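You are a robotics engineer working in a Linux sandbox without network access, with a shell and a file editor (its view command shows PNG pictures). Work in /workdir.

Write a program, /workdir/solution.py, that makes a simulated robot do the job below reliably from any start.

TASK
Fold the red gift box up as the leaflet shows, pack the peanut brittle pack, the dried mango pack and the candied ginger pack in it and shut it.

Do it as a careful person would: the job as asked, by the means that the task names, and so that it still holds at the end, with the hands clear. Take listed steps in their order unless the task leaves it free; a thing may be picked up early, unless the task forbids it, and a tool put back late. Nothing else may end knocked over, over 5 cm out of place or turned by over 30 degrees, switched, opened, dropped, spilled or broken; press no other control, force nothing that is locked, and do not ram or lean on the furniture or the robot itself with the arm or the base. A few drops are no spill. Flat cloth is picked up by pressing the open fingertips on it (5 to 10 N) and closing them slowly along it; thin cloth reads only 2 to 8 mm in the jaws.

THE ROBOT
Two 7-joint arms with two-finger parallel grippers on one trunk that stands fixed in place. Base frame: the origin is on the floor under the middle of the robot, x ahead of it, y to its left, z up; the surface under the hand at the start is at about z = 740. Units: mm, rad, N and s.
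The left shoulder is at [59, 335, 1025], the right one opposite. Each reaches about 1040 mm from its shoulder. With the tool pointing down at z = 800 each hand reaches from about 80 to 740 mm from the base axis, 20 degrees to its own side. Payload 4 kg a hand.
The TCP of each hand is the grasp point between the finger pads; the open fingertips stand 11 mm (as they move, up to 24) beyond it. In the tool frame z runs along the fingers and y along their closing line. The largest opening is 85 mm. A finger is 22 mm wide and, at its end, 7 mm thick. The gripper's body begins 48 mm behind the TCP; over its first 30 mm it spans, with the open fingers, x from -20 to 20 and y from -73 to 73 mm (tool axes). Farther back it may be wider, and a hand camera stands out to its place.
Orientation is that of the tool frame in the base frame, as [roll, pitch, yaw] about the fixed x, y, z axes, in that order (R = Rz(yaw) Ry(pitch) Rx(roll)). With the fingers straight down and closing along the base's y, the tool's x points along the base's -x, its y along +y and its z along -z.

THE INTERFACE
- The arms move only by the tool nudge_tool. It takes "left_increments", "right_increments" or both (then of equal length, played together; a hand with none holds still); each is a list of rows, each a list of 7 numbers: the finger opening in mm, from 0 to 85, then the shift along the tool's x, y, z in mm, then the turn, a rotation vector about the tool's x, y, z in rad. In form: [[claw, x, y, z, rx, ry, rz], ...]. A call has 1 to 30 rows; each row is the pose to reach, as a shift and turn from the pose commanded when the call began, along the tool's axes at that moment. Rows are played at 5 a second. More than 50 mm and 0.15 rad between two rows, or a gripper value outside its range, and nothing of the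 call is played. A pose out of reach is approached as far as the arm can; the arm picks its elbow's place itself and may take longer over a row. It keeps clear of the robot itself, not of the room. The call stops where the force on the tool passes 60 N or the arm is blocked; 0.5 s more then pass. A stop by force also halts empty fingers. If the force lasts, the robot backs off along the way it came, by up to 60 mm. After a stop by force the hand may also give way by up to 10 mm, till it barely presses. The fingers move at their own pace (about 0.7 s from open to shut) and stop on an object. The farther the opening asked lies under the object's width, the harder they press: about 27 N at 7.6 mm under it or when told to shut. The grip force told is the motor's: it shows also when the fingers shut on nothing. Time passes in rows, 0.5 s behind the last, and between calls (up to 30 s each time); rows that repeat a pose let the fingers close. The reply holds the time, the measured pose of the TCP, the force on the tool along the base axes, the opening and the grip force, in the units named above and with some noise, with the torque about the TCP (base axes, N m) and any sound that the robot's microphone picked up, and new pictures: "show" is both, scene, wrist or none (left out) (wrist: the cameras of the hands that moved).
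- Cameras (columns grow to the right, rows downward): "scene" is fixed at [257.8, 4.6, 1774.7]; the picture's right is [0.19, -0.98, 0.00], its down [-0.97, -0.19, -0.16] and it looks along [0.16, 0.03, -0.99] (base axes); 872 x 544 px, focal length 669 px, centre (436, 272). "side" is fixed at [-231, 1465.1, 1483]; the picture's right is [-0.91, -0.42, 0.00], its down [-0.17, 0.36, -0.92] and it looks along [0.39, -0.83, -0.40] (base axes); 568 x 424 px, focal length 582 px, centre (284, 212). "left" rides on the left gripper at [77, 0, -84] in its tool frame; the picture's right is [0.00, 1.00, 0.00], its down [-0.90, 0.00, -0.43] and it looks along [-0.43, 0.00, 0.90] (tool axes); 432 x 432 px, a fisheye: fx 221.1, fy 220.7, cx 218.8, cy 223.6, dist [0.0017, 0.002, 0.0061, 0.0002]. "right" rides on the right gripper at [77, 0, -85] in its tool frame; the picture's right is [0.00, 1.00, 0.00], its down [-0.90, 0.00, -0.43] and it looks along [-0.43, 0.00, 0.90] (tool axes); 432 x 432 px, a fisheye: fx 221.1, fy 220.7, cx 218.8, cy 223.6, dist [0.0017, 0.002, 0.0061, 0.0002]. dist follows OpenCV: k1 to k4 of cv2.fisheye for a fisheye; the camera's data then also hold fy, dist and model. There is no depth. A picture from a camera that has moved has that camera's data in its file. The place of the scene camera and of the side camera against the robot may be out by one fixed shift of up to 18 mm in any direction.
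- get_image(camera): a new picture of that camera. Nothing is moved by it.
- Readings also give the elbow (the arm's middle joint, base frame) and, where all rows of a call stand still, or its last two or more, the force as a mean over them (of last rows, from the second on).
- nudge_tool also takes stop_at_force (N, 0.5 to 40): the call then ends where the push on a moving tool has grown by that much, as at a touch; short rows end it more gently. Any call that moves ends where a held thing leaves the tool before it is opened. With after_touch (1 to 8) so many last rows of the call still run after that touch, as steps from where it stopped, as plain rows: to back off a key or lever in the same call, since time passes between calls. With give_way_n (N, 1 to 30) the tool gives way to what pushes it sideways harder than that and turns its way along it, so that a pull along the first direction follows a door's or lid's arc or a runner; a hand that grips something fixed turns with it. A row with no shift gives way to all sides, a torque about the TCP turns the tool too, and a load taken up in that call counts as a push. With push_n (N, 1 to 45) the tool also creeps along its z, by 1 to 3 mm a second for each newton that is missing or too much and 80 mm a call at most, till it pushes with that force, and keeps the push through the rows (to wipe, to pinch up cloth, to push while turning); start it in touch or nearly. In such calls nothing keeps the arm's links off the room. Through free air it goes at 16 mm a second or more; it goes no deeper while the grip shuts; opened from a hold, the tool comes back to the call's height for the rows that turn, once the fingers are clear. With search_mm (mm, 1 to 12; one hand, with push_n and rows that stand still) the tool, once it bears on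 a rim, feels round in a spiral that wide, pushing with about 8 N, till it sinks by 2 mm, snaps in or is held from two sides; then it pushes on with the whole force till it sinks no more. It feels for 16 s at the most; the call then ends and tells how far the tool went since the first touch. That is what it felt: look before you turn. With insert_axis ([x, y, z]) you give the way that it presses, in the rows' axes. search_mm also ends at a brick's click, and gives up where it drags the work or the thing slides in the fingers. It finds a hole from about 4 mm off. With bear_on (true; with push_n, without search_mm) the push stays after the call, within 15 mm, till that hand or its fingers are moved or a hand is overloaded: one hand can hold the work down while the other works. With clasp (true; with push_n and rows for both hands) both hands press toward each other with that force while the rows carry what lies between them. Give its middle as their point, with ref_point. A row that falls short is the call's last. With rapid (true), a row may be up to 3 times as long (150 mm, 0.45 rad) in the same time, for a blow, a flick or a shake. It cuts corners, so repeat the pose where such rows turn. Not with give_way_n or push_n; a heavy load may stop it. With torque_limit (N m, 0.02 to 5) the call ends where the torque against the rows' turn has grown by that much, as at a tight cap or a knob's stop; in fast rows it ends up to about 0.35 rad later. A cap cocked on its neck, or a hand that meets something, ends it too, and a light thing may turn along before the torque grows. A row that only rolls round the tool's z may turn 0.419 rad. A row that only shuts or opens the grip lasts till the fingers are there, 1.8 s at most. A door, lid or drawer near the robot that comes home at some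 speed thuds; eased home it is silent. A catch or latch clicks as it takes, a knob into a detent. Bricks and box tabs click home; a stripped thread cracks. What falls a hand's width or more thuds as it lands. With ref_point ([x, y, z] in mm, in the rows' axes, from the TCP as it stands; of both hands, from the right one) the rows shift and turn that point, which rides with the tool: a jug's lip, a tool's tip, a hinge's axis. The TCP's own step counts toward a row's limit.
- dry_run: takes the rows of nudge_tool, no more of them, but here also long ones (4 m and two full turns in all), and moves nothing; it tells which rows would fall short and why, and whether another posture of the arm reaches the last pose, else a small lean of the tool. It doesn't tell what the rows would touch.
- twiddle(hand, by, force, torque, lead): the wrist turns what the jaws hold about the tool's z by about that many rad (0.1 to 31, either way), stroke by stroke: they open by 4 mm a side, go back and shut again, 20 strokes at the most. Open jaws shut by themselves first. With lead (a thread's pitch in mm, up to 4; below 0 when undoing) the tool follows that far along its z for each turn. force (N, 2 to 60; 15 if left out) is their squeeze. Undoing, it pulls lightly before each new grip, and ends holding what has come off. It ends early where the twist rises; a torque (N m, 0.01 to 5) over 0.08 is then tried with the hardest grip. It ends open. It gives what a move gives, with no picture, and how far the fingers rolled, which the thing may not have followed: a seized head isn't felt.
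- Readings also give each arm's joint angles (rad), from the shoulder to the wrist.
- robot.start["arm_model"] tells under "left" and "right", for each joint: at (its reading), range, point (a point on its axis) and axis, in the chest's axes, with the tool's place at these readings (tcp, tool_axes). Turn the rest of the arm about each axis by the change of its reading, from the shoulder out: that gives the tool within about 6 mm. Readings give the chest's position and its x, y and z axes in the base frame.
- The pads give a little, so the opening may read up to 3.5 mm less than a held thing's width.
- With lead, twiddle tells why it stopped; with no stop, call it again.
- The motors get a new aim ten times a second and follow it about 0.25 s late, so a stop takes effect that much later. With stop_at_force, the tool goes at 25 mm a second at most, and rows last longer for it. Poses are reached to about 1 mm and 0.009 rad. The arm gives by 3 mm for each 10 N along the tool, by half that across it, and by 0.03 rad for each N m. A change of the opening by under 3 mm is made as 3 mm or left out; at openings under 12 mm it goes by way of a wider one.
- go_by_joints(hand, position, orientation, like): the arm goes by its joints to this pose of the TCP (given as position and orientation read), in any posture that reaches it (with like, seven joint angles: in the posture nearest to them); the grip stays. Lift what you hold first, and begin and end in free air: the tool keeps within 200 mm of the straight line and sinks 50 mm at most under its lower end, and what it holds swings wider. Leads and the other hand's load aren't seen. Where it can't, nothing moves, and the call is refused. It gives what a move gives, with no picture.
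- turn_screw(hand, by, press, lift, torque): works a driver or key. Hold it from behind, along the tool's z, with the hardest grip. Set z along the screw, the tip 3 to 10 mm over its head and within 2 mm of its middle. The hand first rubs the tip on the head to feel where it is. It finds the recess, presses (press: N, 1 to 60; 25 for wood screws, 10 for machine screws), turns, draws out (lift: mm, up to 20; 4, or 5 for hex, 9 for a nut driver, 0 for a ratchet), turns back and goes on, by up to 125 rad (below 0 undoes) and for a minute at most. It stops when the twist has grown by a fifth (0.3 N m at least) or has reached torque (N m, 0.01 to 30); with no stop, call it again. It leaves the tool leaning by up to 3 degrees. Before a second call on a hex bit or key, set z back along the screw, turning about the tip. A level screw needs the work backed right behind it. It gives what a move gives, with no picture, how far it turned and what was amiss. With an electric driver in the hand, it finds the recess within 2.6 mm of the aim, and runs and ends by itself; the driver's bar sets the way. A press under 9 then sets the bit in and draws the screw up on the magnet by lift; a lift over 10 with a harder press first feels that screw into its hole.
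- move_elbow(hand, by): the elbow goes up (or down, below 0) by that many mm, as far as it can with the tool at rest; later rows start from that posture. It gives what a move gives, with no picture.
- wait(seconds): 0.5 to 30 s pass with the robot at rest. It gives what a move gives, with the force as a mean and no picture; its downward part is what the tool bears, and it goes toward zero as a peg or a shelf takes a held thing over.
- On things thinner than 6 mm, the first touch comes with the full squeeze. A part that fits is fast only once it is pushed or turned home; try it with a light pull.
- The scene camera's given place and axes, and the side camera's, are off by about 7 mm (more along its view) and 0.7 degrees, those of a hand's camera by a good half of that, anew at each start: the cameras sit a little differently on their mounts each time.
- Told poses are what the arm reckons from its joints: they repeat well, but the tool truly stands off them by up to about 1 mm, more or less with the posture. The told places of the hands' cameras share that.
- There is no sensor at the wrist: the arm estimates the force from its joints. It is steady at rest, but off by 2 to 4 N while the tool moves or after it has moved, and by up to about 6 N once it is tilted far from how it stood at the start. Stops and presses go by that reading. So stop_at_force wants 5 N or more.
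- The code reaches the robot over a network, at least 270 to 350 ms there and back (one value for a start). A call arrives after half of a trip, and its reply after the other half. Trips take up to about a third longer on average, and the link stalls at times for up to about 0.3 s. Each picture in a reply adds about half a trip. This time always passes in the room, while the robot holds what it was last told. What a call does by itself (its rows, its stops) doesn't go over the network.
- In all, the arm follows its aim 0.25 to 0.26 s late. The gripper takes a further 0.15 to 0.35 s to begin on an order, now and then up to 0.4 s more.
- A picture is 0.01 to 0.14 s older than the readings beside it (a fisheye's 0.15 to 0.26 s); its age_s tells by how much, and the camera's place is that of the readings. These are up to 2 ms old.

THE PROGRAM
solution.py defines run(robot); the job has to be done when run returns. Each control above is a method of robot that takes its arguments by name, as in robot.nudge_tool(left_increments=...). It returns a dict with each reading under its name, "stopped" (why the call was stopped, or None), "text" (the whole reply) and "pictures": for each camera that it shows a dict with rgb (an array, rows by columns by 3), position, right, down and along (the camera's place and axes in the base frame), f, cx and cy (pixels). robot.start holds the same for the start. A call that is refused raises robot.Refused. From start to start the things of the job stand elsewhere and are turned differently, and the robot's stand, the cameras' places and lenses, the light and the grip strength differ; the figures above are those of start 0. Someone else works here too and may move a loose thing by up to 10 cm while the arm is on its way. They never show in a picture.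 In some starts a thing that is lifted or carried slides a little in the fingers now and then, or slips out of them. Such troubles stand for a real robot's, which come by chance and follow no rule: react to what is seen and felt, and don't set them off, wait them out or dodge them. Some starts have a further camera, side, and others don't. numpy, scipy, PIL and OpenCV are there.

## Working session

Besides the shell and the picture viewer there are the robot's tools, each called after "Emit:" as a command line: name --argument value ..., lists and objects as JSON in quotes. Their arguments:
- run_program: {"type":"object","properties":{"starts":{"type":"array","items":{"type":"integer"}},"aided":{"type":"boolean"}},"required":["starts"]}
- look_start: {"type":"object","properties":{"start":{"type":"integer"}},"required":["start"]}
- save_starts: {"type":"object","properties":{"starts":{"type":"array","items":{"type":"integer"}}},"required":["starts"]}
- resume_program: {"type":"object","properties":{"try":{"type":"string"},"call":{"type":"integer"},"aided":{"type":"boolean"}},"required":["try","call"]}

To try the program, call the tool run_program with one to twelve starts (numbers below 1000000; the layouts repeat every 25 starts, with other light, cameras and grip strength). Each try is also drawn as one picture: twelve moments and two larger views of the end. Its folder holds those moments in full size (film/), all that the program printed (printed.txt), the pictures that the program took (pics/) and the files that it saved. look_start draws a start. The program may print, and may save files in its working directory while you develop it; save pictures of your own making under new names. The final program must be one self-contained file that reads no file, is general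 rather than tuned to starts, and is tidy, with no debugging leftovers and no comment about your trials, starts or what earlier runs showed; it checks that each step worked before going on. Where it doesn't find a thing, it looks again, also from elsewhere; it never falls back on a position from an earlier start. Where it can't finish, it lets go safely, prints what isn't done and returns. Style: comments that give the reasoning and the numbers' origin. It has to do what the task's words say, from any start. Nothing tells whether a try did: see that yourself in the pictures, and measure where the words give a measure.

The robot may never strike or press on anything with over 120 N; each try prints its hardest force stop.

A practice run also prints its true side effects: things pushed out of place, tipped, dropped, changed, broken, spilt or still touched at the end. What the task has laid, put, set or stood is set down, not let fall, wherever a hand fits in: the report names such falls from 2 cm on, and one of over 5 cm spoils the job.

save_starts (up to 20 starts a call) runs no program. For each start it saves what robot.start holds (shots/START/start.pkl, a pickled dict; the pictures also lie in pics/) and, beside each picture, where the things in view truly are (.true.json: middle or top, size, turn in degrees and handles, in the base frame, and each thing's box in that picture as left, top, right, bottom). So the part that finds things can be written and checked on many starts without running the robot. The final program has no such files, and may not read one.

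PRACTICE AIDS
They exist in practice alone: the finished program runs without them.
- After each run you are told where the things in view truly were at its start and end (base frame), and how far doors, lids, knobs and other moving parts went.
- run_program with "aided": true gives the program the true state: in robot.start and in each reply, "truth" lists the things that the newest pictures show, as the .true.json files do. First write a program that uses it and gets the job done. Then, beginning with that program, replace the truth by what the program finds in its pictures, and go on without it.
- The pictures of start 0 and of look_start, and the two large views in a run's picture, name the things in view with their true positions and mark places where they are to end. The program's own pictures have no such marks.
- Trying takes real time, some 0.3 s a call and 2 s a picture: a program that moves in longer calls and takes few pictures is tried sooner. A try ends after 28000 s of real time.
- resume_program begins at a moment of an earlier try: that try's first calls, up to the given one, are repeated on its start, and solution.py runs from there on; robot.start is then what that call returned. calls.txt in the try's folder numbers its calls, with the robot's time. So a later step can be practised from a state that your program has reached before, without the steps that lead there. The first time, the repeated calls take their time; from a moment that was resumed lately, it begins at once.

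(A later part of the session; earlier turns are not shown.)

```bash
cd /workdir; cat src/c_vision.py src/d_packs.py
```

```text
# ---------------------------------------------------------------------------- seeing
class View:
    """A hand camera's picture, sorted into red card and green table."""

    def __init__(self, picture, mount):
        self.picture, self.mount = picture, mount      # mount: the camera's error, shared by its views
        self.rgb = picture['rgb'].astype(np.float32)
        r, g, b = np.moveaxis(cv2.GaussianBlur(self.rgb, (0, 0), 0.7) + 8, 2, 0)
        # Colour ratios stay the same in shade. The limits on blue shut out pink, orange and blue things.
        warm, blue, lit = np.log(r / g), np.log(b / g), r + g + b > 90
        self.red = lit & (warm > 0.45) & (blue > -0.42) & (blue < 0.13)
        self.green = lit & (warm < -0.08) & (blue < -0.02)
        if self.green.any():      # under a colour cast grey things pass too, but most of it is table
            self.green &= np.hypot(warm - np.median(warm[self.green]), blue - np.median(blue[self.green])) < 0.11
        self.edge = self.rays(self.edge_pixels(r - g))
        self.inside, self.outside = (self.rays(self.samples(mask)) for mask in (self.red, self.green))

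    def edge_pixels(self, signal):
        """Where card meets table: halfway between the two colours as they are close by."""
        middle, both = 0, True
        for mask in (self.red, self.green):
            core = cv2.erode(mask.astype(np.float32), np.ones((3, 3)))
            weight = cv2.blur(core, (9, 9))
            middle = middle + cv2.blur(signal * core, (9, 9)) / np.maximum(weight, 1e-3) / 2
            both = both & (weight > 0.1)
        level = np.where(both, signal - middle, np.nan)
        found = []
        for step, a, b in (((1, 0), level[:, :-1], level[:, 1:]), ((0, 1), level[:-1], level[1:])):
            v, u = np.nonzero(a * b < 0)
            found.append(np.c_[u, v] + np.outer(a[v, u] / (a[v, u] - b[v, u]), step))
        found = np.concatenate(found)
        return found[::len(found) // 400 + 1]

    @staticmethod
    def samples(mask, step=12):
        v, u = np.nonzero(cv2.erode(mask.astype(np.uint8), np.ones((7, 7)))[::step, ::step])
        return np.c_[u, v] * float(step)

    def distort(self, angle):
        return angle * np.polyval([*self.picture['dist'][::-1], 1], angle ** 2)

    def rays(self, pixels):
        p = self.picture
        xy = (pixels - [p['cx'], p['cy']]) / [p['f'], p['fy']]
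        radius, table = np.linalg.norm(xy, axis=1) + 1e-9, np.linspace(0, 1.6, 400)
        angle = np.interp(radius, self.distort(table), table)
        return np.c_[xy * (np.sin(angle) / radius)[:, None], np.cos(angle)]

    def to_camera(self, points):
        p = self.picture
        told = (points - p['position']) @ np.array([p['right'], p['down'], p['along']]).T
        return (told - self.mount[:3]) @ turn(self.mount[3:], 1)

    def pixels(self, points):
        p, c = self.picture, self.to_camera(points)
        radius = np.hypot(c[..., 0], c[..., 1]) + 1e-9
        scale = self.distort(np.arctan2(radius, c[..., 2])) / radius
        return c[..., :2] * scale[..., None] * [p['f'], p['fy']] + [p['cx'], p['cy']]

    def sample(self, image, points):
        """What image (as large as the picture) holds at a grid of points in the room."""
        return cv2.remap(image.astype(np.float32), self.pixels(points).astype(np.float32), None, cv2.INTER_LINEAR)

    def off_outline(self, faces, rays):
        """How many pixels each ray passes outside (+) or inside (-) the outline of these faces."""
        corners = self.to_camera(faces)
        normals = np.cross(corners, np.roll(corners, -1, axis=1))
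        normals /= np.linalg.norm(normals, axis=2, keepdims=True) + 1e-9
        normals *= -np.sign((normals[:, :1] * corners.mean(1, keepdims=True)).sum(2, keepdims=True))
        return (normals @ rays.T).max(1).min(0) * self.picture['f']

    def misfit(self, faces):
        """Edges must lie on the outline, red inside it and green outside."""
        off = self.off_outline(faces, np.concatenate([self.edge, self.inside, self.outside]))
        edge, red, green = np.split(off, np.cumsum([len(self.edge), len(self.inside)]))
        return np.r_[edge, np.maximum(red, 0), np.minimum(green, 0)]


class Box:
    """Where the box stands and how far each crease is bent."""

    def __init__(self, x, y, yaw, mirror=1, angles=None):
        # The blank is symmetric, so one with its lid to the left is taken as the mirror image.
        self.pose, self.mirror = np.array([x, y, yaw], float), mirror
        self.angles = dict(angles or dict.fromkeys(CREASES, 0.0))

    def copy(self):
        return Box(*self.pose, self.mirror, self.angles)

    @property
    def axes(self):
        return turn(UP, self.pose[2]) * [1, self.mirror, 1]

    def to_room(self, points):
        return np.asarray(points, float) @ self.axes.T + [*self.pose[:2], TABLE]

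    def from_room(self, points):
        return (np.asarray(points, float) - [*self.pose[:2], TABLE]) @ self.axes

    def misfit(self, views):
        faces = self.to_room(folded(self.angles))
        return np.concatenate([view.misfit(faces) for view in views])

    def cost(self, views):
        """Mean misfit, of which a wholly wrong sample gives 1."""
        return np.minimum(self.misfit(views) ** 2 / 9, 1).mean()

    def fitted(self, views, creases=(), mounts=(), scales=(8, 2, 0.7)):
        """A copy moved to match the views. The named creases and the given camera mounts are fitted too."""
        box = self.copy()
        first = np.concatenate([self.pose, [self.angles[c] for c in creases], np.zeros(6 * len(mounts))])
        # How far each value may be off beforehand; it only matters for what the views leave open.
        spread = np.concatenate([[5, 5, 3], [8] * len(creases), [1.5, 1.5, 1.5, 0.15, 0.15, 0.15] * len(mounts)])

        def residuals(change, scale):
            values = first + change * spread
            box.pose = values[:3]
            box.angles.update(zip(creases, values[3:]))
            for mount, error in zip(mounts, values[3 + len(creases):].reshape(-1, 6)):
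                mount[:] = error
            off = box.misfit(views)
            # Cauchy weights: stray red (the leaflet's drawings) and stray edges count for little.
            return np.r_[np.sign(off) * scale * np.sqrt(np.log1p((off / scale) ** 2)), change - 1]

        first, change = first - spread, np.ones(len(first))      # counting from 1 gives the solver a scale
        for scale in scales:
            change = least_squares(residuals, change, args=(scale,), method='lm', ftol=1e-3, diff_step=1e-3).x
        residuals(change, 1)
        return box


def on_plane(view, rays, height):
    """Where rays meet a level plane; those that point upward are left out."""
    origin = view.to_camera(np.zeros(3))
    axes = view.to_camera(np.eye(3)) - origin
    eye, directions = -axes @ origin, rays @ axes.T
    directions = directions[directions[:, 2] < -0.2]
    return eye + directions * ((height - eye[2]) / directions[:, 2:])


def search_box(views, guesses):
    """The best fit to be had from these guesses, each laid over the red that the views show."""
    seen = np.concatenate([on_plane(view, view.edge, TABLE) for view in views])
    if len(seen) < 50:
        return None
    tries = []
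    for guess in guesses:
        box = guess.copy()
        box.pose[:2] += seen[:, :2].mean(0) - box.to_room(folded(box.angles)).mean((0, 1))[:2]
        tries.append(box.fitted(views, scales=(20, 5)))
    return min(tries, key=lambda box: box.cost(views)).fitted(views)


def grid(xs, ys, z):
    return np.stack([*np.meshgrid(xs, ys, indexing='ij'), np.full((len(xs), len(ys)), z)], -1)


class TableMap:
    """How far each spot of the table is from its edges and from the things that stand on it."""
    CELL, XS, YS = 3, np.arange(100, 900, 3), np.arange(-700, 900, 3)

    def __init__(self, views, blank):
        cells = grid(self.XS, self.YS, TABLE)
        green = np.any([view.sample(view.green, cells) > 0.5 for view in views], axis=0).astype(np.uint8)
        under = np.zeros_like(green)
        for face in blank.to_room(folded(blank.angles)):
            cv2.fillConvexPoly(under, self.index(face)[:, ::-1].copy(), 1)
        under = cv2.dilate(under, np.ones((5, 5)))
        _, parts = cv2.connectedComponents(cv2.morphologyEx(green | under, cv2.MORPH_OPEN, np.ones((5, 5))))
        free = parts == parts[tuple(self.index(blank.pose))]
        # The blank may overhang the near edge, so that edge is continued straight from where it shows.
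        first = free.argmax(0)
        shows = free.any(0) & (under[first, np.arange(len(first))] == 0)
        line = least_squares(lambda p: np.polyval(p, self.YS[shows]) - self.XS[first[shows]],
                             [0, np.median(self.XS[first[shows]])], loss='cauchy', f_scale=3).x
        self.yaw = -np.degrees(np.arctan(line[0]))
        free &= cells[..., 0] > np.polyval(line, cells[..., 1]) - self.CELL / 2
        free = cv2.morphologyEx(free.astype(np.uint8), cv2.MORPH_CLOSE, np.ones((3, 3)))
        self.left_end = np.median([self.YS[np.nonzero(row)[0][-1]] for row in free if row.any()])
        inward, outward = (cv2.distanceTransform(m, cv2.DIST_L2, 5) for m in (free, 1 - free))
        self.room = (inward - outward) * self.CELL

    def index(self, points):
        cell = np.round((points[..., :2] - [self.XS[0], self.YS[0]]) / self.CELL).astype(np.int32)
        return np.clip(cell, 0, [len(self.XS) - 1, len(self.YS) - 1]).astype(np.int32)

    def clearance(self, points):
        cell = self.index(points)
        return self.room[cell[..., 0], cell[..., 1]]


def within(values, half):
    """1 inside +-half and 0 outside, with an edge about as soft as the pictures' edges."""
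    return np.clip((half - np.abs(values)) / 2.5 + 0.5, 0, 1)


class Pack:
    """A pack, known by its white label. top: the middle of its top face; axes: length, width, up."""
    LENGTH, WIDTH, HEIGHT = 105, 42, 20
    FACE = grid(np.arange(-58, 58.1, 2), np.arange(-26, 26.1, 1), 0)

    def __init__(self, top, yaw, tilt=(0, 0)):
        self.top, self.yaw, self.tilt = np.array(top, float), yaw, np.array(tilt, float)
        self.score = self.paleness = 0

    @property
    def axes(self):
        return turn(UP, self.yaw) @ turn([*self.tilt, 0], 1)

    @classmethod
    def parts(cls, points, eye=np.array([0, 0, 1e6])):
        """Which points of the top's plane show wrapper (sides too), label (55 long) and its two red stripes."""
        wrapper = 0
        for depth in np.linspace(0, cls.HEIGHT, 5):
            hit = points + (points - eye) * depth / eye[2]
            wrapper = np.maximum(wrapper, within(hit[..., 0], cls.LENGTH / 2) * within(hit[..., 1], cls.WIDTH / 2))
        label = within(points[..., 0], 27.5) * within(points[..., 1], cls.WIDTH / 2)
        return wrapper, label, label * within(np.abs(points[..., 1]) - 17.3, 1.6)

    def explain(self, view):
        """The colours of ground, wrapper, label and stripes that match the view best, and what they leave over."""
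        axes = self.axes
        seen = view.sample(view.rgb, self.FACE @ axes.T + self.top).reshape(-1, 3)
        parts = [part.ravel() for part in self.parts(self.FACE, (view.picture['position'] - self.top) @ axes)]
        parts = np.array([np.ones(len(seen)), *parts]).T
        steps = np.linalg.lstsq(parts, seen, rcond=None)[0]
        grain = 6 * np.sqrt(seen.size)                # so that a plain area counts as unexplained
        left_over = np.r_[(seen - parts @ steps).ravel(), grain]
        return steps.cumsum(0), left_over / np.hypot(np.linalg.norm(seen - seen.mean(0)), grain)

    def misfit(self, views):
        return np.concatenate([self.explain(view)[1] for view in views])

    def fitted(self, views):
        """A copy that matches the views best. Its score is the correlation, or 0 if the colours are wrong."""
        def moved(change):
            change = change - 10                      # counting from 10 gives the solver a scale
            return Pack(self.top + change[:3], self.yaw + change[3], self.tilt + change[4:])

        def residuals(change):
            # Most packs lie flat, so a tilt has to be borne out by the pictures.
            return np.r_[moved(change).misfit(views), 0.015 * moved(change).tilt]

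        pack = moved(least_squares(residuals, np.full(6, 10.0), diff_step=0.04, ftol=1e-3, max_nfev=25).x)
        ground, wrapper, label, stripes = np.log(np.maximum(pack.explain(views[-1])[0], 0) + 8)
        neutral, bright = np.ptp(label) < 0.45, label[2] > ground[2] + 0.15
        yellow = wrapper[0] - wrapper[2] > label[0] - label[2] and wrapper[0] > label[0] - 0.35
        striped = stripes[0] - stripes[1] > label[0] - label[1] + 0.04
        if neutral and bright and yellow and striped:
            pack.score = np.sqrt(max(1 - (pack.misfit(views) ** 2).sum() / len(views), 0))
        pack.paleness = wrapper[1] - label[1]
        return pack


def find_packs(views):
    """All packs that the last view shows; the other views serve to tell how high they lie."""
    view, cell = views[-1], 2.0
    below = on_plane(view, np.array([[0, -0.2, 0.98]]), TABLE)[0]
    span = min(1.3 * (view.picture['position'][2] - TABLE), 360)
    cells = grid(*(np.arange(c - span, c + span, cell) for c in below[:2]), TABLE + 26)
    plan = view.sample(view.rgb[..., 2], cells)       # the labels stand out most in blue
    patch = grid(*[np.arange(-56, 57, cell)] * 2, 0)
    yaws, scores = np.arange(-90, 90, 7.5), []
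    for yaw in yaws:
        points = patch @ turn(UP, yaw)
        mask = ((np.abs(points[..., 0]) < 50) & (np.abs(points[..., 1]) < 28)).astype(np.float32)
        wanted = np.tensordot([0.45, 0.55, -0.45], Pack.parts(points), 1).astype(np.float32)
        wanted = mask * (wanted - wanted[mask > 0].mean())
        mean, square, product = (cv2.filter2D(image, -1, kernel / mask.sum()) for image, kernel in
                                 ((plan, mask), (plan ** 2, mask), (plan, wanted / wanted[mask > 0].std())))
        scores.append(product / np.sqrt(np.maximum(square - mean ** 2, 0) + 100))     # 100: ignore plain areas
    best, which, packs = np.max(scores, axis=0), np.argmax(scores, axis=0), []
    for _ in range(8):
        at = np.unravel_index(best.argmax(), best.shape)
        if best[at] < 0.45:
            break
        best[np.linalg.norm(cells - cells[at], axis=2) < 30] = 0
        # Along the line of sight the pack may lie on the table, on the board or on another pack.
        sight, yaw = cells[at] - view.picture['position'], yaws[which[at]]
        guesses = [Pack(cells[at] + sight * rise / sight[2] + turn(UP, yaw) @ [shift, 0, 0], yaw)
                   for rise in range(-6, 37, 6) for shift in (-20, 0, 20)]
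        pack = min(guesses, key=lambda guess: (guess.misfit(views) ** 2).sum()).fitted(views)
        if pack.score > 0.6 and 10 < pack.top[2] - TABLE < 90:
            packs.append(pack)
    kept = []
    for pack in sorted(packs, key=lambda pack: -pack.score):
        if not any((np.abs((pack.top - other.top) @ other.axes) < [70, 32, 16]).all() for other in kept):
            kept.append(pack)                         # two packs cannot take up the same room
    return kept


def find_board(*views):
    """The middle of the packs as they lie together on their board, or None. Look-alikes stand alone."""
    packs = find_packs(views)
    groups = [[other for other in packs if np.linalg.norm(other.top - pack.top) < 175
               and abs(wrap(other.yaw - pack.yaw, 180)) < 25] for pack in packs]
    group = max(groups, key=lambda group: sum(pack.score for pack in group), default=[])
    return np.mean([pack.top for pack in group], axis=0) if len(group) > 1 else None
```

```bash
cd /workdir; cat src/e_arms.py src/f_job.py
```

```text
# ---------------------------------------------------------------------------- moving
# A pose is [x, y, z, heading, lean x, lean y, opening]: the fingers point down with the camera
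# toward the heading, then the back of the hand is leant over by the lean.
TIP = 6.5                         # half the thickness of the shut fingers at their ends
STIFFNESS = 1.6                   # N/mm with which the arm holds the fingertips sideways
SHOULDERS = {'left': np.array([59, 335, 1025]), 'right': np.array([59, -335, 1025])}


def attitude(heading, lean):
    c, s = cos(heading), sin(heading)
    return turn([-lean[1], lean[0], 0], 1) @ np.array([[c, s, 0], [s, -c, 0], [0, 0, -1]])


def tip_pose(tip, heading=0, lean=(0, 0), opening=0, aside=0):
    """The pose that has the fingertips' middle, or a point aside of it on the closing line, at tip."""
    beyond = np.interp(opening, [0, 20, 45, 65, 85], [24, 23.5, 21, 17, 11])
    return np.r_[tip - attitude(heading, lean) @ [0, aside, beyond], heading, lean, opening]


def raised(pose, by):
    return pose + [0, 0, by, 0, 0, 0, 0]


def spare_reach(hand, wrists):
    """How far the wrist's centre is inside the shell, 243 to 730 from the shoulder, that it can reach."""
    distance = np.linalg.norm(wrists - SHOULDERS[hand], axis=-1)
    return np.minimum(distance - 243, 730 - distance)


class Arms:
    """Plays ways of poses on both arms and keeps what the robot last reported."""

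    def __init__(self, robot):
        self.robot, self.reply, self.clicks = robot, robot.start, 0
        self.mounts = {hand: np.zeros(6) for hand in HANDS}
        self.aim = {hand: np.zeros(7) for hand in HANDS}
        self.aim = {hand: self.measured(hand) for hand in HANDS}

    def measured(self, hand):
        axes = Rotation.from_euler('xyz', self.reply[hand + '_orientation']).as_matrix()
        back, heading = -axes[:, 2], self.aim[hand][3]
        lean = back[:2] / (np.hypot(*back[:2]) + 1e-9) * np.degrees(np.arccos(min(back[2], 1)))
        camera = turn([-lean[1], lean[0], 0], -1) @ axes[:, 0]
        heading += wrap(np.degrees(np.arctan2(camera[1], camera[0])) - heading)
        return np.r_[self.reply[hand + '_position'], heading, lean, np.clip(self.reply[hand + '_opening'], 0, 85)]

    def force(self, hand):
        return np.array(self.reply[hand + '_contact_force'], float)

    def view(self, hand):
        return View(self.robot.get_image(camera=hand)['pictures'][hand], self.mounts[hand])

    def wait(self, seconds):
        self.reply = self.robot.wait(seconds=seconds)

    def unwind(self, hand, position):
        """Goes to heading 0 by the joints, elbow up: from there the wrist can roll 140 either way."""
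        pose = np.r_[position, 0, 0, 0, self.aim[hand][6]]
        self.reply = self.robot.go_by_joints(
            hand=hand, position=pose[:3].tolist(), like=[0, 0.4, 0, 1.5, 0, 1.3, 0],
            orientation=Rotation.from_matrix(attitude(0, (0, 0))).as_euler('xyz').tolist())
        self.aim[hand] = pose

    def path(self, hand, way, step):
        """The way cut into rows of at most step mm and 8 degrees."""
        path = [self.aim[hand]]
        for goal in way:
            change = goal - path[-1]
            count = max(np.linalg.norm(change[:3]) / step, (abs(change[3]) + np.hypot(*change[4:6])) / 8, 1)
            path += [np.r_[pose[:6], goal[6]] for pose in np.linspace(path[-1], goal, int(count + 1.999))[1:]]
        return path[1:]

    def rows(self, hand, path):
        aim = self.aim[hand]
        back = attitude(aim[3], aim[4:6]).T
        return [np.r_[pose[6], back @ (pose[:3] - aim[:3]),
                      Rotation.from_matrix(back @ attitude(pose[3], pose[4:6])).as_rotvec()].tolist() for pose in path]

    def go(self, ways, step=45, carrying=False, **options):
        """Moves the hands along their ways together. A stop raises Upset."""
        while any(ways.values()):
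            paths = {hand: self.path(hand, way, step) for hand, way in ways.items() if way}
            # At 8 degrees a row, 20 rows stay under the half turn that a rotation vector can tell.
            turning = any(abs(pose[3] - self.aim[hand][3]) > 160 for hand in paths for pose in paths[hand][:30])
            count = min(max(map(len, paths.values())), 20 if turning else 30)
            played = {hand: (path + path[-1:] * count)[:count] for hand, path in paths.items()}
            self.reply = self.robot.nudge_tool(
                **{hand + '_increments': self.rows(hand, path) for hand, path in played.items()}, **options)
            self.clicks += self.reply['text'].count('click')
            stopped, ways = self.reply['stopped'], {hand: path[count:] for hand, path in paths.items()}
            for hand in HANDS:
                path = paths.get(hand, [self.aim[hand]])
                self.aim[hand] = path[:count][-1].copy()
                # A stop makes the measured pose the commanded one, for a hand that stood still too.
                if stopped or hand + ' hand out of reach' in self.reply['text']:
                    self.aim[hand][:6] = self.measured(hand)[:6]
                # Card that slides off a pad is reported like a lost load; then the way just goes on.
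                slid = re.search(r'row (\d+).*held thing left', stopped or '')
                if slid and not carrying:
                    ways[hand] = path[int(slid.group(1)):] or path[-1:]
            if stopped and (carrying or not slid):
                raise Upset(stopped)

    def move(self, hand, way, **options):
        self.go({hand: way}, **options)

    def settle(self):
        """In free air a hand must be where it is aimed; if it is not, the aim has been lost track of."""
        for hand in HANDS:
            if np.abs(self.measured(hand) - self.aim[hand])[:6].max() > 2.5:
                self.aim[hand][:6] = self.measured(hand)[:6]

    def lift_off(self, height, hands=HANDS):
        """Takes the load off the hands where they stand, then raises them straight up and half upright."""
        ways = {}
        for hand in hands:
            pose = np.r_[self.measured(hand)[:6], self.aim[hand][6]]
            if pose[2] < height:
                ways[hand] = [raised(pose, 6), raised(pose, height - pose[2]) * [1, 1, 1, 1, 0.5, 0.5, 1]]
        self.go(ways)


# ---------------------------------------------------------------------------- the job
def along(angle):
    return np.array([cos(angle), sin(angle)])


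def on_inner_wall(wall, curl, radius, off=0):
    """(y, z) at radius from the inner wall's crease and off its mid-plane, outward.
    wall: the front wall's angle; curl: that of its two top creases together."""
    return ([74.1, SKIN] + 48.1 * along(wall) + 7 * along(wall + curl / 2)
            + radius * along(wall + curl) + off * along(wall + curl - 90))


def on_lid(wall, lid, radius, off=0):
    """(y, z) at radius from the lid's crease and off its mid-plane, outward. wall: the back wall's angle."""
    return [-74.1, SKIN] + (48.1 * along(wall) + radius * along(wall + lid) + off * along(wall + lid - 90)) * [-1, 1]


class Workplace:
    """Knows where the box is, and has the moves that several steps share."""
    # Spots in the box frame that must be free table: on the near side and at both ends a finger
    # slides in under the card's edge, on the far side the knuckles must stay off the leaflet.
    FREE = np.array([(-162, -25, 0), (-149, -192, 0), (0, 205, 0), (0, 270, 0), (90, 185, 0), (-90, 185, 0), (0, -335, 0),
                     (75, -310, 0), (-75, -310, 0), (190, 25, 0), (174, -192, 0), (172, 85, 0), (172, -85, 0)])
    UNDER = grid(np.arange(-100, 101, 50), np.arange(-290, 171, 46), 0).reshape(-1, 3)
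    # The wrists' outermost places in the box frame, of the front hand and of the back hand.
    WRISTS = (np.array([(103, 147, 335), (-103, 147, 335), (35, 435, 260), (50, -34, 300), (-50, -34, 300)]),
              np.array([(-103, -147, 335), (-108, -90, 330), (155, -192, 330), (-155, -192, 330), (0, -335, 330),
                        (0, -150, 520), (0, -460, 290)]))

    def __init__(self, robot):
        self.arms = Arms(robot)
        self.box = self.table = self.board = self.front = self.back = None

    def at(self, tip, heading=0, lean=(0, 0), opening=0, toward=(0, 0), thick=0):
        """A pose from box-frame terms. With toward, it is the pad of the jaw on that side, or the point
        thick behind it, that comes to tip."""
        flat = self.box.axes[:2, :2]
        heading, lean = self.box.pose[2] + self.box.mirror * heading, flat @ lean
        side = np.sign(attitude(heading, lean)[:2, 1] @ flat @ toward)
        return tip_pose(self.box.to_room(tip), heading, lean, opening, side * (opening / 2 + thick))

    def lag(self, hand):
        """How far the hand is held back from its aim, in the box frame."""
        return (self.arms.measured(hand) - self.arms.aim[hand])[:3] @ self.box.axes

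    def survey(self):
        """Finds the blank, the table's free room and the packs, and calibrates the hand cameras on the blank."""
        arms = self.arms
        arms.lift_off(1070)                           # over the leaflet's top
        for hand, y in zip(HANDS, (300, -180)):
            arms.unwind(hand, (440, y, 1060))
        for x, y in ((440, 60), (440, 60), (360, 160), (520, -60)):
            arms.go({hand: [np.array([x, y + dy, 1060, 0, 0, 0, 85.0])] for hand, dy in zip(HANDS, (240, -240))})
            views = [arms.view(hand) for hand in HANDS]
            box = search_box(views, [Box(0, 0, yaw, mirror) for mirror in (1, -1) for yaw in (-60, -20, 20, 60)])
            if box is None or box.cost(views) > 0.45:
                continue
            # Seen from three headings, a camera's own error cannot pass for a shift of the blank.
            middle = box.to_room((0, -60, 0))
            for z, heading in ((930, 90), (860, 0), (900, -90)):
                arms.go({hand: [np.array([middle[0] - 20, middle[1] + dy, z, heading, 0, 0, 85])]
                         for hand, dy in zip(HANDS, (190, -190))})
                views += [arms.view(hand) for hand in HANDS]
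            box = box.fitted(views, mounts=list(arms.mounts.values()))
            if max(box.cost([view]) for view in views) < 0.2:     # else it was moved between the views
                box.pose[2] = wrap(box.pose[2])
                if abs(box.pose[2]) > 90:
                    box = Box(*box.pose[:2], wrap(box.pose[2], 180), -box.mirror)
                self.box, self.table = box, TableMap(views, box)
                self.front, self.back = HANDS[::box.mirror]
                self.board = find_board(views[3], views[1])
                return
            for mount in arms.mounts.values():
                mount[:] = 0
        raise Failed('the flat box was not found')

    def look(self, *outcomes, views=None):
        """Fits the box to new pictures from both hands and returns how far it has moved.
        outcomes: crease angles that the last action may have left, the likeliest first."""
        views = views or [self.arms.view(hand) for hand in HANDS]
        guesses = [Box(*self.box.pose, self.box.mirror, {**self.box.angles, **outcome}) for outcome in (*outcomes, {})]
        creases = [name for name in CREASES if any(name in outcome for outcome in outcomes)]
        fits = [guess.fitted(views, creases) for guess in guesses]
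        if min(fit.cost(views) for fit in fits) > 0.25:
            for guess in guesses:                     # it is not where it was
                turned = [Box(*guess.pose + [0, 0, by], guess.mirror, guess.angles) for by in (0, -30, 30)]
                found = search_box(views, turned)
                fits += [found.fitted(views, creases)] if found else []
        # A fold that is hidden in the outline fits either way; then the likelier outcome stands.
        costs = [fit.cost(views) + 0.002 * k for k, fit in enumerate(fits)]
        if min(costs) > 0.4:
            raise Upset('the box is not to be made out')
        before, self.box = self.box, fits[np.argmin(costs)]
        return np.abs(self.box.to_room(self.FREE) - before.to_room(self.FREE)).max()

    def check_unmoved(self):
        """A last look before the hands come down; small shifts are simply followed."""
        if self.look() > 15:
            raise Upset('the box was moved')

    def stand_back(self, height=190, spread=140):
        """Both hands go up and to where their cameras see all of the box."""
        self.arms.lift_off(TABLE + height - 40)
        self.arms.go({hand: [self.at((-60, y, height))] * 2 for hand, y in ((self.front, spread), (self.back, -spread - 30))})
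        self.arms.settle()

    def slack(self, places, yaw):
        """By how many mm the box, set at each of these places, would have the room that the work needs."""
        axes, middles = Box(0, 0, yaw, self.box.mirror).axes, np.c_[places, [TABLE] * len(places)][:, None]
        room = [self.table.clearance(middles + np.r_[self.FREE, self.UNDER] @ axes.T),
                spare_reach(self.front, middles + self.WRISTS[0] @ axes.T),
                spare_reach(self.back, middles + self.WRISTS[1] @ axes.T),
                spare_reach('right', middles + [(60, -110, 315)]),          # setting the packs down
                # The table's left end stands close to the room's wall, and the wrist is some 110 thick.
                self.table.left_end - 40 - (middles + np.concatenate(self.WRISTS) @ axes.T)[..., 1]]
        room += [np.max(self.reach_for_side(sx, middles, axes), axis=0) for sx in ENDS]
        return np.concatenate(room, axis=1).min(1)

    def reach_for_side(self, sx, middles, axes):
        """Either hand can fold a side: the spare reach of the front hand and of the back hand."""
        return [spare_reach(hand, middles + axes @ (sx * 176, y, 330)) for hand, y in ((self.front, 25), (self.back, -25))]

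    def make_room(self, tolerance=10):
        """Slides the card to the nearest place where it can be worked on, if it is not in one."""
        shifts = grid(np.arange(-200, 201, 4), np.arange(-250, 251, 10), 0).reshape(-1, 3)[:, :2]
        for _ in range(3):
            options = []
            for yaw in self.table.yaw + np.arange(-15, 16, 3):
                slack = self.slack(self.box.pose[:2] + shifts, yaw)
                merit = np.minimum(slack, 14) - 0.02 * (np.hypot(*shifts.T) + 4 * abs(yaw - self.box.pose[2]))
                options.append((merit.max(), slack[merit.argmax()], *shifts[merit.argmax()], yaw - self.box.pose[2]))
            _, best, *change = max(options)
            if self.slack(self.box.pose[None, :2], self.box.pose[2])[0] >= min(best, 6) - tolerance:
                return
            self.slide(np.array(change))

    def slide(self, change):
        """Drags the card with two fingers that press about 15 N each."""
        def fingers(*heights):
            return {hand: [self.at((0, y, z)) for z in heights] for hand, y in ((self.front, 20), (self.back, -215))}

        self.arms.go(fingers(110, 70))
        self.check_unmoved()
        self.arms.go(fingers(10, -5, -5))
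        # The arms give by some 5 mm before the card follows.
        start, change = self.box.pose, change * (1 + 5 / max(np.hypot(*change[:2]), 10))
        ways = {hand: [] for hand in HANDS}
        for part in np.linspace(0.1, 1, 10):
            self.box.pose = start + change * part
            for hand, way in fingers(-5).items():
                ways[hand] += way
        self.arms.go(ways, step=25)
        self.stand_back()
        self.look()

    def press(self, hand, pose, force):
        """Presses down with about this force and returns the force felt. pose(depth) is aimed that far under
        the surface. With its posture the arm is 1 to 4.5 N/mm stiff, so the depth is felt for. Much more
        than 30 of it counts as a blocked arm."""
        arms, depth = self.arms, 8
        arms.move(hand, [pose(-7)])
        free = arms.force(hand)
        for _ in range(3):
            arms.move(hand, [pose(depth)] * 2, step=10)
            felt = arms.force(hand) - free
            if felt[2] > force - 4 or depth >= 31:
                break
            depth = min(depth + (force - felt[2]) / max(felt[2] / max(self.lag(hand)[2], 1), 1.2), 31)
        dbg('press depth %.0f' % depth, felt, self.lag(hand))  # DEV
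        return felt

    def hold(self, hand, spot, other_way, push=(0, 0), height=3, force=35):
        """Pins the card down at spot while the other hand goes its way to the work.
        push: the force that the work will put on the card."""
        arms, other, side = self.arms, HANDS[hand == 'left'], 1 if hand == self.front else -1

        def above(z, back=0):                         # leant by 28 degrees, out of the other hand's way
            return self.at((spot[0], spot[1] + side * back, z + 3), 0, (0, side * 28))

        arms.go({hand: [above(120, 20), above(height + 70)], other: other_way})
        self.check_unmoved()
        felt = self.press(hand, lambda depth: above(height - depth, max(depth / 4, 0)), force)
        # Pressing down bends the arm sideways too. Take that force off and lean against half the push.
        shift = (felt[:2] - self.box.axes[:2, :2] @ push / 2) / STIFFNESS
        arms.move(hand, [arms.aim[hand] + np.r_[shift, 0, 0, 0, 0, 0]] * 2)
        if spot[1] < PANELS['lid'][1][1]:             # under the finger the lid lies flat
            self.box.angles.update({'back wall': 0, 'lid': 0})
        self.look()

    def step(self, name, act, done, *outcomes, height=190):
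        """Acts and looks until done() holds. act gets the number of earlier attempts."""
        for attempt in range(5):
            try:
                act(attempt)
            except Upset as upset:
                print(f'{name}: {upset}')
            try:
                self.stand_back(height)
                self.look(*outcomes)
                if done():
                    return
            except Upset as upset:
                print(f'{name}: {upset}')
        raise Failed(name)
```

```bash
cd /workdir; cat src/g_fold.py
```

```text
class Folding(Workplace):
    """The folds. A crease keeps about 0.6 of the angle that it was bent to beyond 12 degrees, and
    0.66 if it is held there for some seconds, so every fold is bent well past its angle."""

    def lift_edge(self, hand, pad, length, attempt, to=55):
        """Breaks a crease. The card lies too flat to get under, so a pad is pressed against its cut edge
        and takes it up by friction. pad(u, z): the pose that has the pad u out from the crease."""
        arms, out = self.arms, (pad(1, 0) - pad(0, 0))[:3] @ self.box.axes
        arms.move(hand, [pad(length + 8, 6), *[pad(length + 8, -0.5)] * 2, pad(length + 5, -1.5)], step=12)
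        free, u = arms.force(hand), length - 10
        for _ in range(3):
            arms.move(hand, [pad(u, -2)] * 2, step=12)
            # The force that is read and the one that the arm's give tells are each some 3 N off.
            push = ((arms.force(hand) - free) @ self.box.axes + STIFFNESS * self.lag(hand)) @ out / 2
            dbg('lift', hand, 'u %.0f F %.0f lag %.1f' % (length - u, (arms.force(hand) - free) @ self.box.axes @ out, self.lag(hand) @ out))  # DEV
            missing = 13 + 1.5 * attempt - push
            if missing < 1:
                break
            u -= min(missing / STIFFNESS + 0.5, 5)
        radius = length - self.lag(hand) @ out
        crease = u - radius                           # where the crease is by feel
        arms.move(hand, [pad(crease + radius * cos(a), radius * sin(a) - 2) for a in np.linspace(0, to, 12)[1:]])
        lifted = self.lag(hand) @ (out * cos(to) + UP * sin(to)) > 2.5      # the edge still bears on the pad
        arms.move(hand, [pad(crease + (length + 4) * cos(to * 0.7), length * sin(to * 0.75)),
                         pad(crease + length + 8, length * sin(to * 0.5)), pad(crease + length + 8, 4)], step=14)
        if not lifted:
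            raise Upset('the edge slid off the pad')

    def pad(self, hinge, out, heading):
        """Poses for lift_edge. The hand leans outward so that its other jaw stays off the card."""
        return lambda u, z: self.at((*(hinge + out * u), z + 1), heading, out * 8, 36, out)

    def fold_panel(self, name, hand, hinge, heading, spot, length, top, attempt, dwell=5, lean=0):
        """Bends a flat panel up and over to the angle top while the other hand holds the card at spot."""
        arms, hinge, out = self.arms, np.array(hinge, float), np.array(PANELS[name][2], float)
        pad = self.pad(hinge, out, heading)
        self.hold(HANDS[hand == 'left'], spot, [pad(length + 8, 130), pad(length + 8, 105)], -9 * out)
        arms.move(hand, [pad(length + 8, 15)])
        if self.box.angles[name] < 15:
            self.lift_edge(hand, pad, length, attempt)

        def finger(u, z):                             # the back of the shut fingers, facing the crease
            return self.at((*(hinge + out * u), z), heading, out * lean, 0, -out, TIP)

        def face(angle):
            return finger(*(along(angle) * (length - 9) + SKIN * along(angle - 90) + [0, SKIN]))

        def edge(angle, down=0):
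            return finger(*(along(angle) * length + SKIN * along(angle - 90) + [down / 5 - 5, SKIN - down]))

        if name.endswith('side'):
            # From 127 degrees on, the ears meet the flat walls and have to be bent back: that takes
            # 15 N, for which the fingertips move out to the edge.
            over = [face(100), face(110), face(120), (face(130) + edge(130)) / 2, edge(138), edge(149)]
            last = [edge(top), edge(top, 8), edge(top, 8)]
        else:
            over = [face(angle) for angle in np.linspace(100, top, 7)]
            last = over[-1:]
        low = 3 + 13 * sin(lean)
        under = [finger(length + 10, 32)] * 4 + [finger(length + 8, low), finger(length - 2, low)]
        up = [finger(*(along(a) * (length - 9 + max(3.5 - a / 10, 0)))) for a in (15, 25, 35, 45, 55, 65, 77, 90)]
        arms.move(hand, under + up + over + last, step=14)
        arms.wait(dwell)
        # Let go slowly: a crease that snaps back overshoots and sticks some degrees lower.
        arms.move(hand, over[::-1] + [face(angle) for angle in np.linspace(96, 70, 9)]
                  + [finger(26, length - 9), finger(28, 75)], step=14)

    def fold_sides(self):
        for sx, end in ENDS.items():
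            name = end + ' side'

            def act(attempt):
                self.make_room(4 if sx == 1 else 10)
                front, back = self.reach_for_side(sx, self.box.to_room((0, 0, 0)), self.box.axes)
                hand, sy = (self.front, 1) if front > back else (self.back, -1)
                self.fold_panel(name, hand, (sx * 91.5, sy * 25), sy * 90, (-sx * 20, -sy * 30), 48.2, 160, attempt)

            # Bending the side so far leaves its ears splayed outward.
            ears = {f'{end} {wall} ear': -40 for wall in ('front', 'back')}
            self.step('folding the ' + name, act, lambda: self.box.angles[name] > 72,
                      {name: 83, **ears}, {name: 30})

    def fold_ears(self):
        """A finger sweeps each ear round its upright crease, to 150 degrees and slowly back."""
        for sy, wall, hand, holder, spot in ((-1, 'back', self.back, self.front, (20, 30)),
                                             (1, 'front', self.front, self.back, (0, -48))):
            names = {sx: f'{ENDS[sx]} {wall} ear' for sx in (sy, -sy)}

            def finger(sx, angle, z=12):
                # 44 out from the crease, and off the card by what the 22 x 18 fingertips measure that way
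                off = SKIN + 9 * abs(cos(angle)) + 11 * abs(sin(angle))
                x, y = [92.5, 70.8] + 44 * along(angle + 90) + off * along(angle)
                return self.at((sx * x, sy * y, z), 90 * sy, (-6 * sx, 12 * sy))

            def act(_):
                self.make_room()
                todo = [sx for sx in names if self.box.angles[names[sx]] < 50]
                self.hold(holder, spot, [finger(todo[0], -62, 120), finger(todo[0], -62, 90)], (0, -4 * sy))
                for sx in todo:
                    self.arms.move(hand, [finger(sx, -62, 90), finger(sx, -62)])
                    self.arms.move(hand, [finger(sx, a) for a in (*np.linspace(-62, 150, 16), 150)], step=25)
                    self.arms.wait(1)
                    self.arms.move(hand, [finger(sx, a) for a in np.linspace(150, 35, 8)] + [finger(sx, 35, 87)], step=30)

            self.step(f'folding the {wall} ears in', act, lambda: all(self.box.angles[n] >= 50 for n in names.values()),
                      {**dict.fromkeys(names.values(), 82), 'far side': 88, 'near side': 88},
                      *[{name: 82} for name in names.values()])

    def raise_front_wall(self, attempt):
        """Pushed, the strip would only bend at its weakest crease. So its edge is lifted, pinched and pulled
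        up taut, which breaks the front wall's crease and leaves the strip standing at about 40 degrees."""
        arms, hand, pad = self.arms, self.front, self.pad(np.array([0, 125.5]), np.array([0, 1]), 0)
        self.make_room()
        self.hold(self.back, (0, -48), [pad(58, 120), pad(58, 90)], (0, -8))
        if self.box.angles['wall top'] + self.box.angles['inner wall'] < 13:
            arms.move(hand, [pad(58, 20)])
            self.lift_edge(hand, pad, 50, attempt, to=65)

        def jaws(wall, curl, opening=0, radius=28, back=(0, 0)):
            return self.at((0, *(on_inner_wall(wall, curl, radius) + back)), 0, (0, 90 - wall - curl), opening)

        arms.move(hand, [jaws(0, 40, 36, back=(30, 35))])
        arms.move(hand, [jaws(0, 40, 36, back=(28, 0)), jaws(0, 40, 36), *[jaws(0, 40)] * 5], step=12)
        self.peek('pinched', hand)  # DEV
        if arms.reply[hand + '_opening'] < 1.5:
            raise Upset('the inner wall is not in the fingers')
        arms.move(hand, [jaws(wall, 40 - wall / 4, radius=30) for wall in np.linspace(0, 80, 14)])
        self.peek('pulled', hand)  # DEV
        arms.wait(3)
        arms.move(hand, [jaws(wall, 20) for wall in np.linspace(76, 40, 7)]
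                  + [jaws(40, 20, opening) for opening in (10, 10, 30, 30)] + [jaws(40, 20, 30, 75)], step=20)

    def roll_inner_wall(self):
        """Brings the front wall upright and the inner wall down, till both stand between the jaws."""
        angles = self.box.angles

        def inner_jaw(wall, curl):
            lean, point = np.clip(180 - wall - curl, 0, 55), on_inner_wall(wall, curl, 38, SKIN)
            if wall + curl < 125:                     # still pushing with the jaw's back
                point += 7 * along(-lean)
            return self.at((35, *point), 0, (0, lean), 50 if wall + curl <= 180 else 77 - point[0], (0, -1))

        def outer_jaw(y, z, lean, opening):
            return self.at((35, y, z), 0, (0, lean), opening, (0, 1))

        if angles['wall top'] + angles['inner wall'] < 70:
            # The inner jaw pushes the strip up, then draws the inner wall over and down.
            way = [inner_jaw(40, 22) + np.r_[self.box.axes @ back, 0, 0, 0, 0] for back in ((0, 25, 25), (0, 12, -5))]
            way += [inner_jaw(45 + 10 * k, 25 + 3 * k) for k in range(5)]
            way += [inner_jaw(89, curl) for curl in (44, 52, 60, 70, 80, 90, 100, 110, 120, 120, 128, 128, 136, 136, 144, 144)]
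        elif angles['front wall'] < 80:
            # It has been down and has sprung open: the outer jaw pushes the wall up, the inner one swings down.
            way = [outer_jaw(*pose) for pose in ((135, 70, 50, 55), (122, 22, 50, 55), (77, 27, 50, 55), (77, 27, 30, 52),
                                                 (77, 26, 21, 48), (77, 25, 12, 44), (77, 24, 6, 38), (77, 23, 0, 33))]
        else:
            way = [outer_jaw(80, 80, 0, 40), outer_jaw(80, 23, 0, 40)]
        self.arms.move(self.front, way[:1])
        self.arms.move(self.front, way[1:] + [outer_jaw(76.5, 20, 0, opening) for opening in (27, 22, 17, 13) for _ in range(3)],
                       step=14)

    def click_tabs(self):
        """Pinched shut, the inner wall stands over its slots but too high. The other hand presses on the
        wall top with some 35 N, and as the pinch eases the wall slips down and its two tabs click home."""
        arms = self.arms

        def pinch(*openings, z=20):
            arms.move(self.front, [self.at((35, 70.6, z), opening=opening) for opening in openings for _ in range(4)])

        def presser(y, z):
            return self.at((-62, y, z), -90, (-8, -30))

        pinch(0)
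        self.peek('tight %.1f' % arms.reply[self.front + '_opening'], self.front)  # DEV
        arms.lift_off(TABLE + 80, [self.back])
        arms.move(self.back, [presser(-10, 100), presser(71, 80)])
        for attempt in range(3):
            if arms.clicks >= 2:
                break
            if attempt:                               # the tabs may stand on the base: draw them up, then in
                arms.move(self.back, [presser(71, 64)], step=10)
                pinch(0)
                pinch(0, z=23)
                pinch(0)
            self.press(self.back, lambda depth: presser(71, 57 - depth), 40)
            self.peek('pressed %.1f' % arms.reply[self.front + '_opening'], self.back)  # DEV
            pinch(12, 12, 15)
            self.peek('eased %.1f' % arms.reply[self.front + '_opening'], self.back)  # DEV
        arms.move(self.back, [presser(71, 64), presser(66, 85), presser(-30, 120)])
        # Wide open, or a wall that is not locked would wedge itself between the jaws and be carried along.
        arms.move(self.front, [self.at((35, y, z), 0, (0, 0), opening, (0, 1)) for y, z, opening in
                               ((80, 20, 24), (84, 20, 40), (90, 22, 65), (100, 24, 85), (104, 50, 85), (108, 90, 85))], step=8)

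    def fold_front_wall(self):
        self.step('raising the front wall', self.raise_front_wall, lambda: self.box.angles['front wall'] > 25,
                  {'front wall': 40, 'wall top': 8, 'inner wall': 15}, {'front wall': 1, 'wall top': 5, 'inner wall': 18})
        self.arms.clicks, rounds = 0, []

        def act(_):
            self.make_room()
            self.hold(self.back, (0, -48), [self.at((35, 180, 140), 0, (0, 30), 50)], (0, -8))
            self.roll_inner_wall()
            self.click_tabs()
            rounds.append(self.arms.clicks)

        def locked():
            """It stands by itself and has clicked; a wall that stays silent is pressed home three times over."""
            angles = self.box.angles
            stands = angles['front wall'] > 80 and angles['wall top'] + angles['inner wall'] > 140
            return stands and (self.arms.clicks >= 2 or len(rounds) >= 3)

        square = {'front wall': 90, 'wall top': 83, 'inner wall': 97,
                  **{f'{end} {part}': 90 for end in ENDS.values() for part in ('side', 'front ear')}}
        self.step('locking the front wall', act, locked, square, {'front wall': 50, 'wall top': 50, 'inner wall': 55})
        self.box.angles.update(square)

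    def fold_on_lid(self, name, hinge, heading, spot, length, top, dwell, lean, least):
        def act(attempt):
            self.make_room()
            again = attempt > 0 and self.box.angles[name] > least - 15
            self.fold_panel(name, self.back, hinge, heading, spot, length, top + 5 * again, attempt, dwell + 3 * again, lean)

        rest = {'back wall': self.box.angles['back wall']} if self.box.angles['back wall'] > 5 else {}
        self.step('folding the ' + name, act, lambda: self.box.angles[name] > least,
                  {name: least + 7, **rest}, {name: 35, **rest})

    def fold_flap(self):
        """The flap is left at about 70, short of square: its spring against the inner wall keeps the lid shut."""
        self.fold_on_lid('flap', (0, -260.1), 0, (0, -148), 39, 133, 5, 15, 60)

    def fold_wings(self):
        """The wings are left just past square, to pass inside the sides."""
        for sx, end in ENDS.items():
            self.fold_on_lid(end + ' wing', (sx * 87, -192), -90, (-sx * 50, -190), 40, 170, 2, 0, 89)
```

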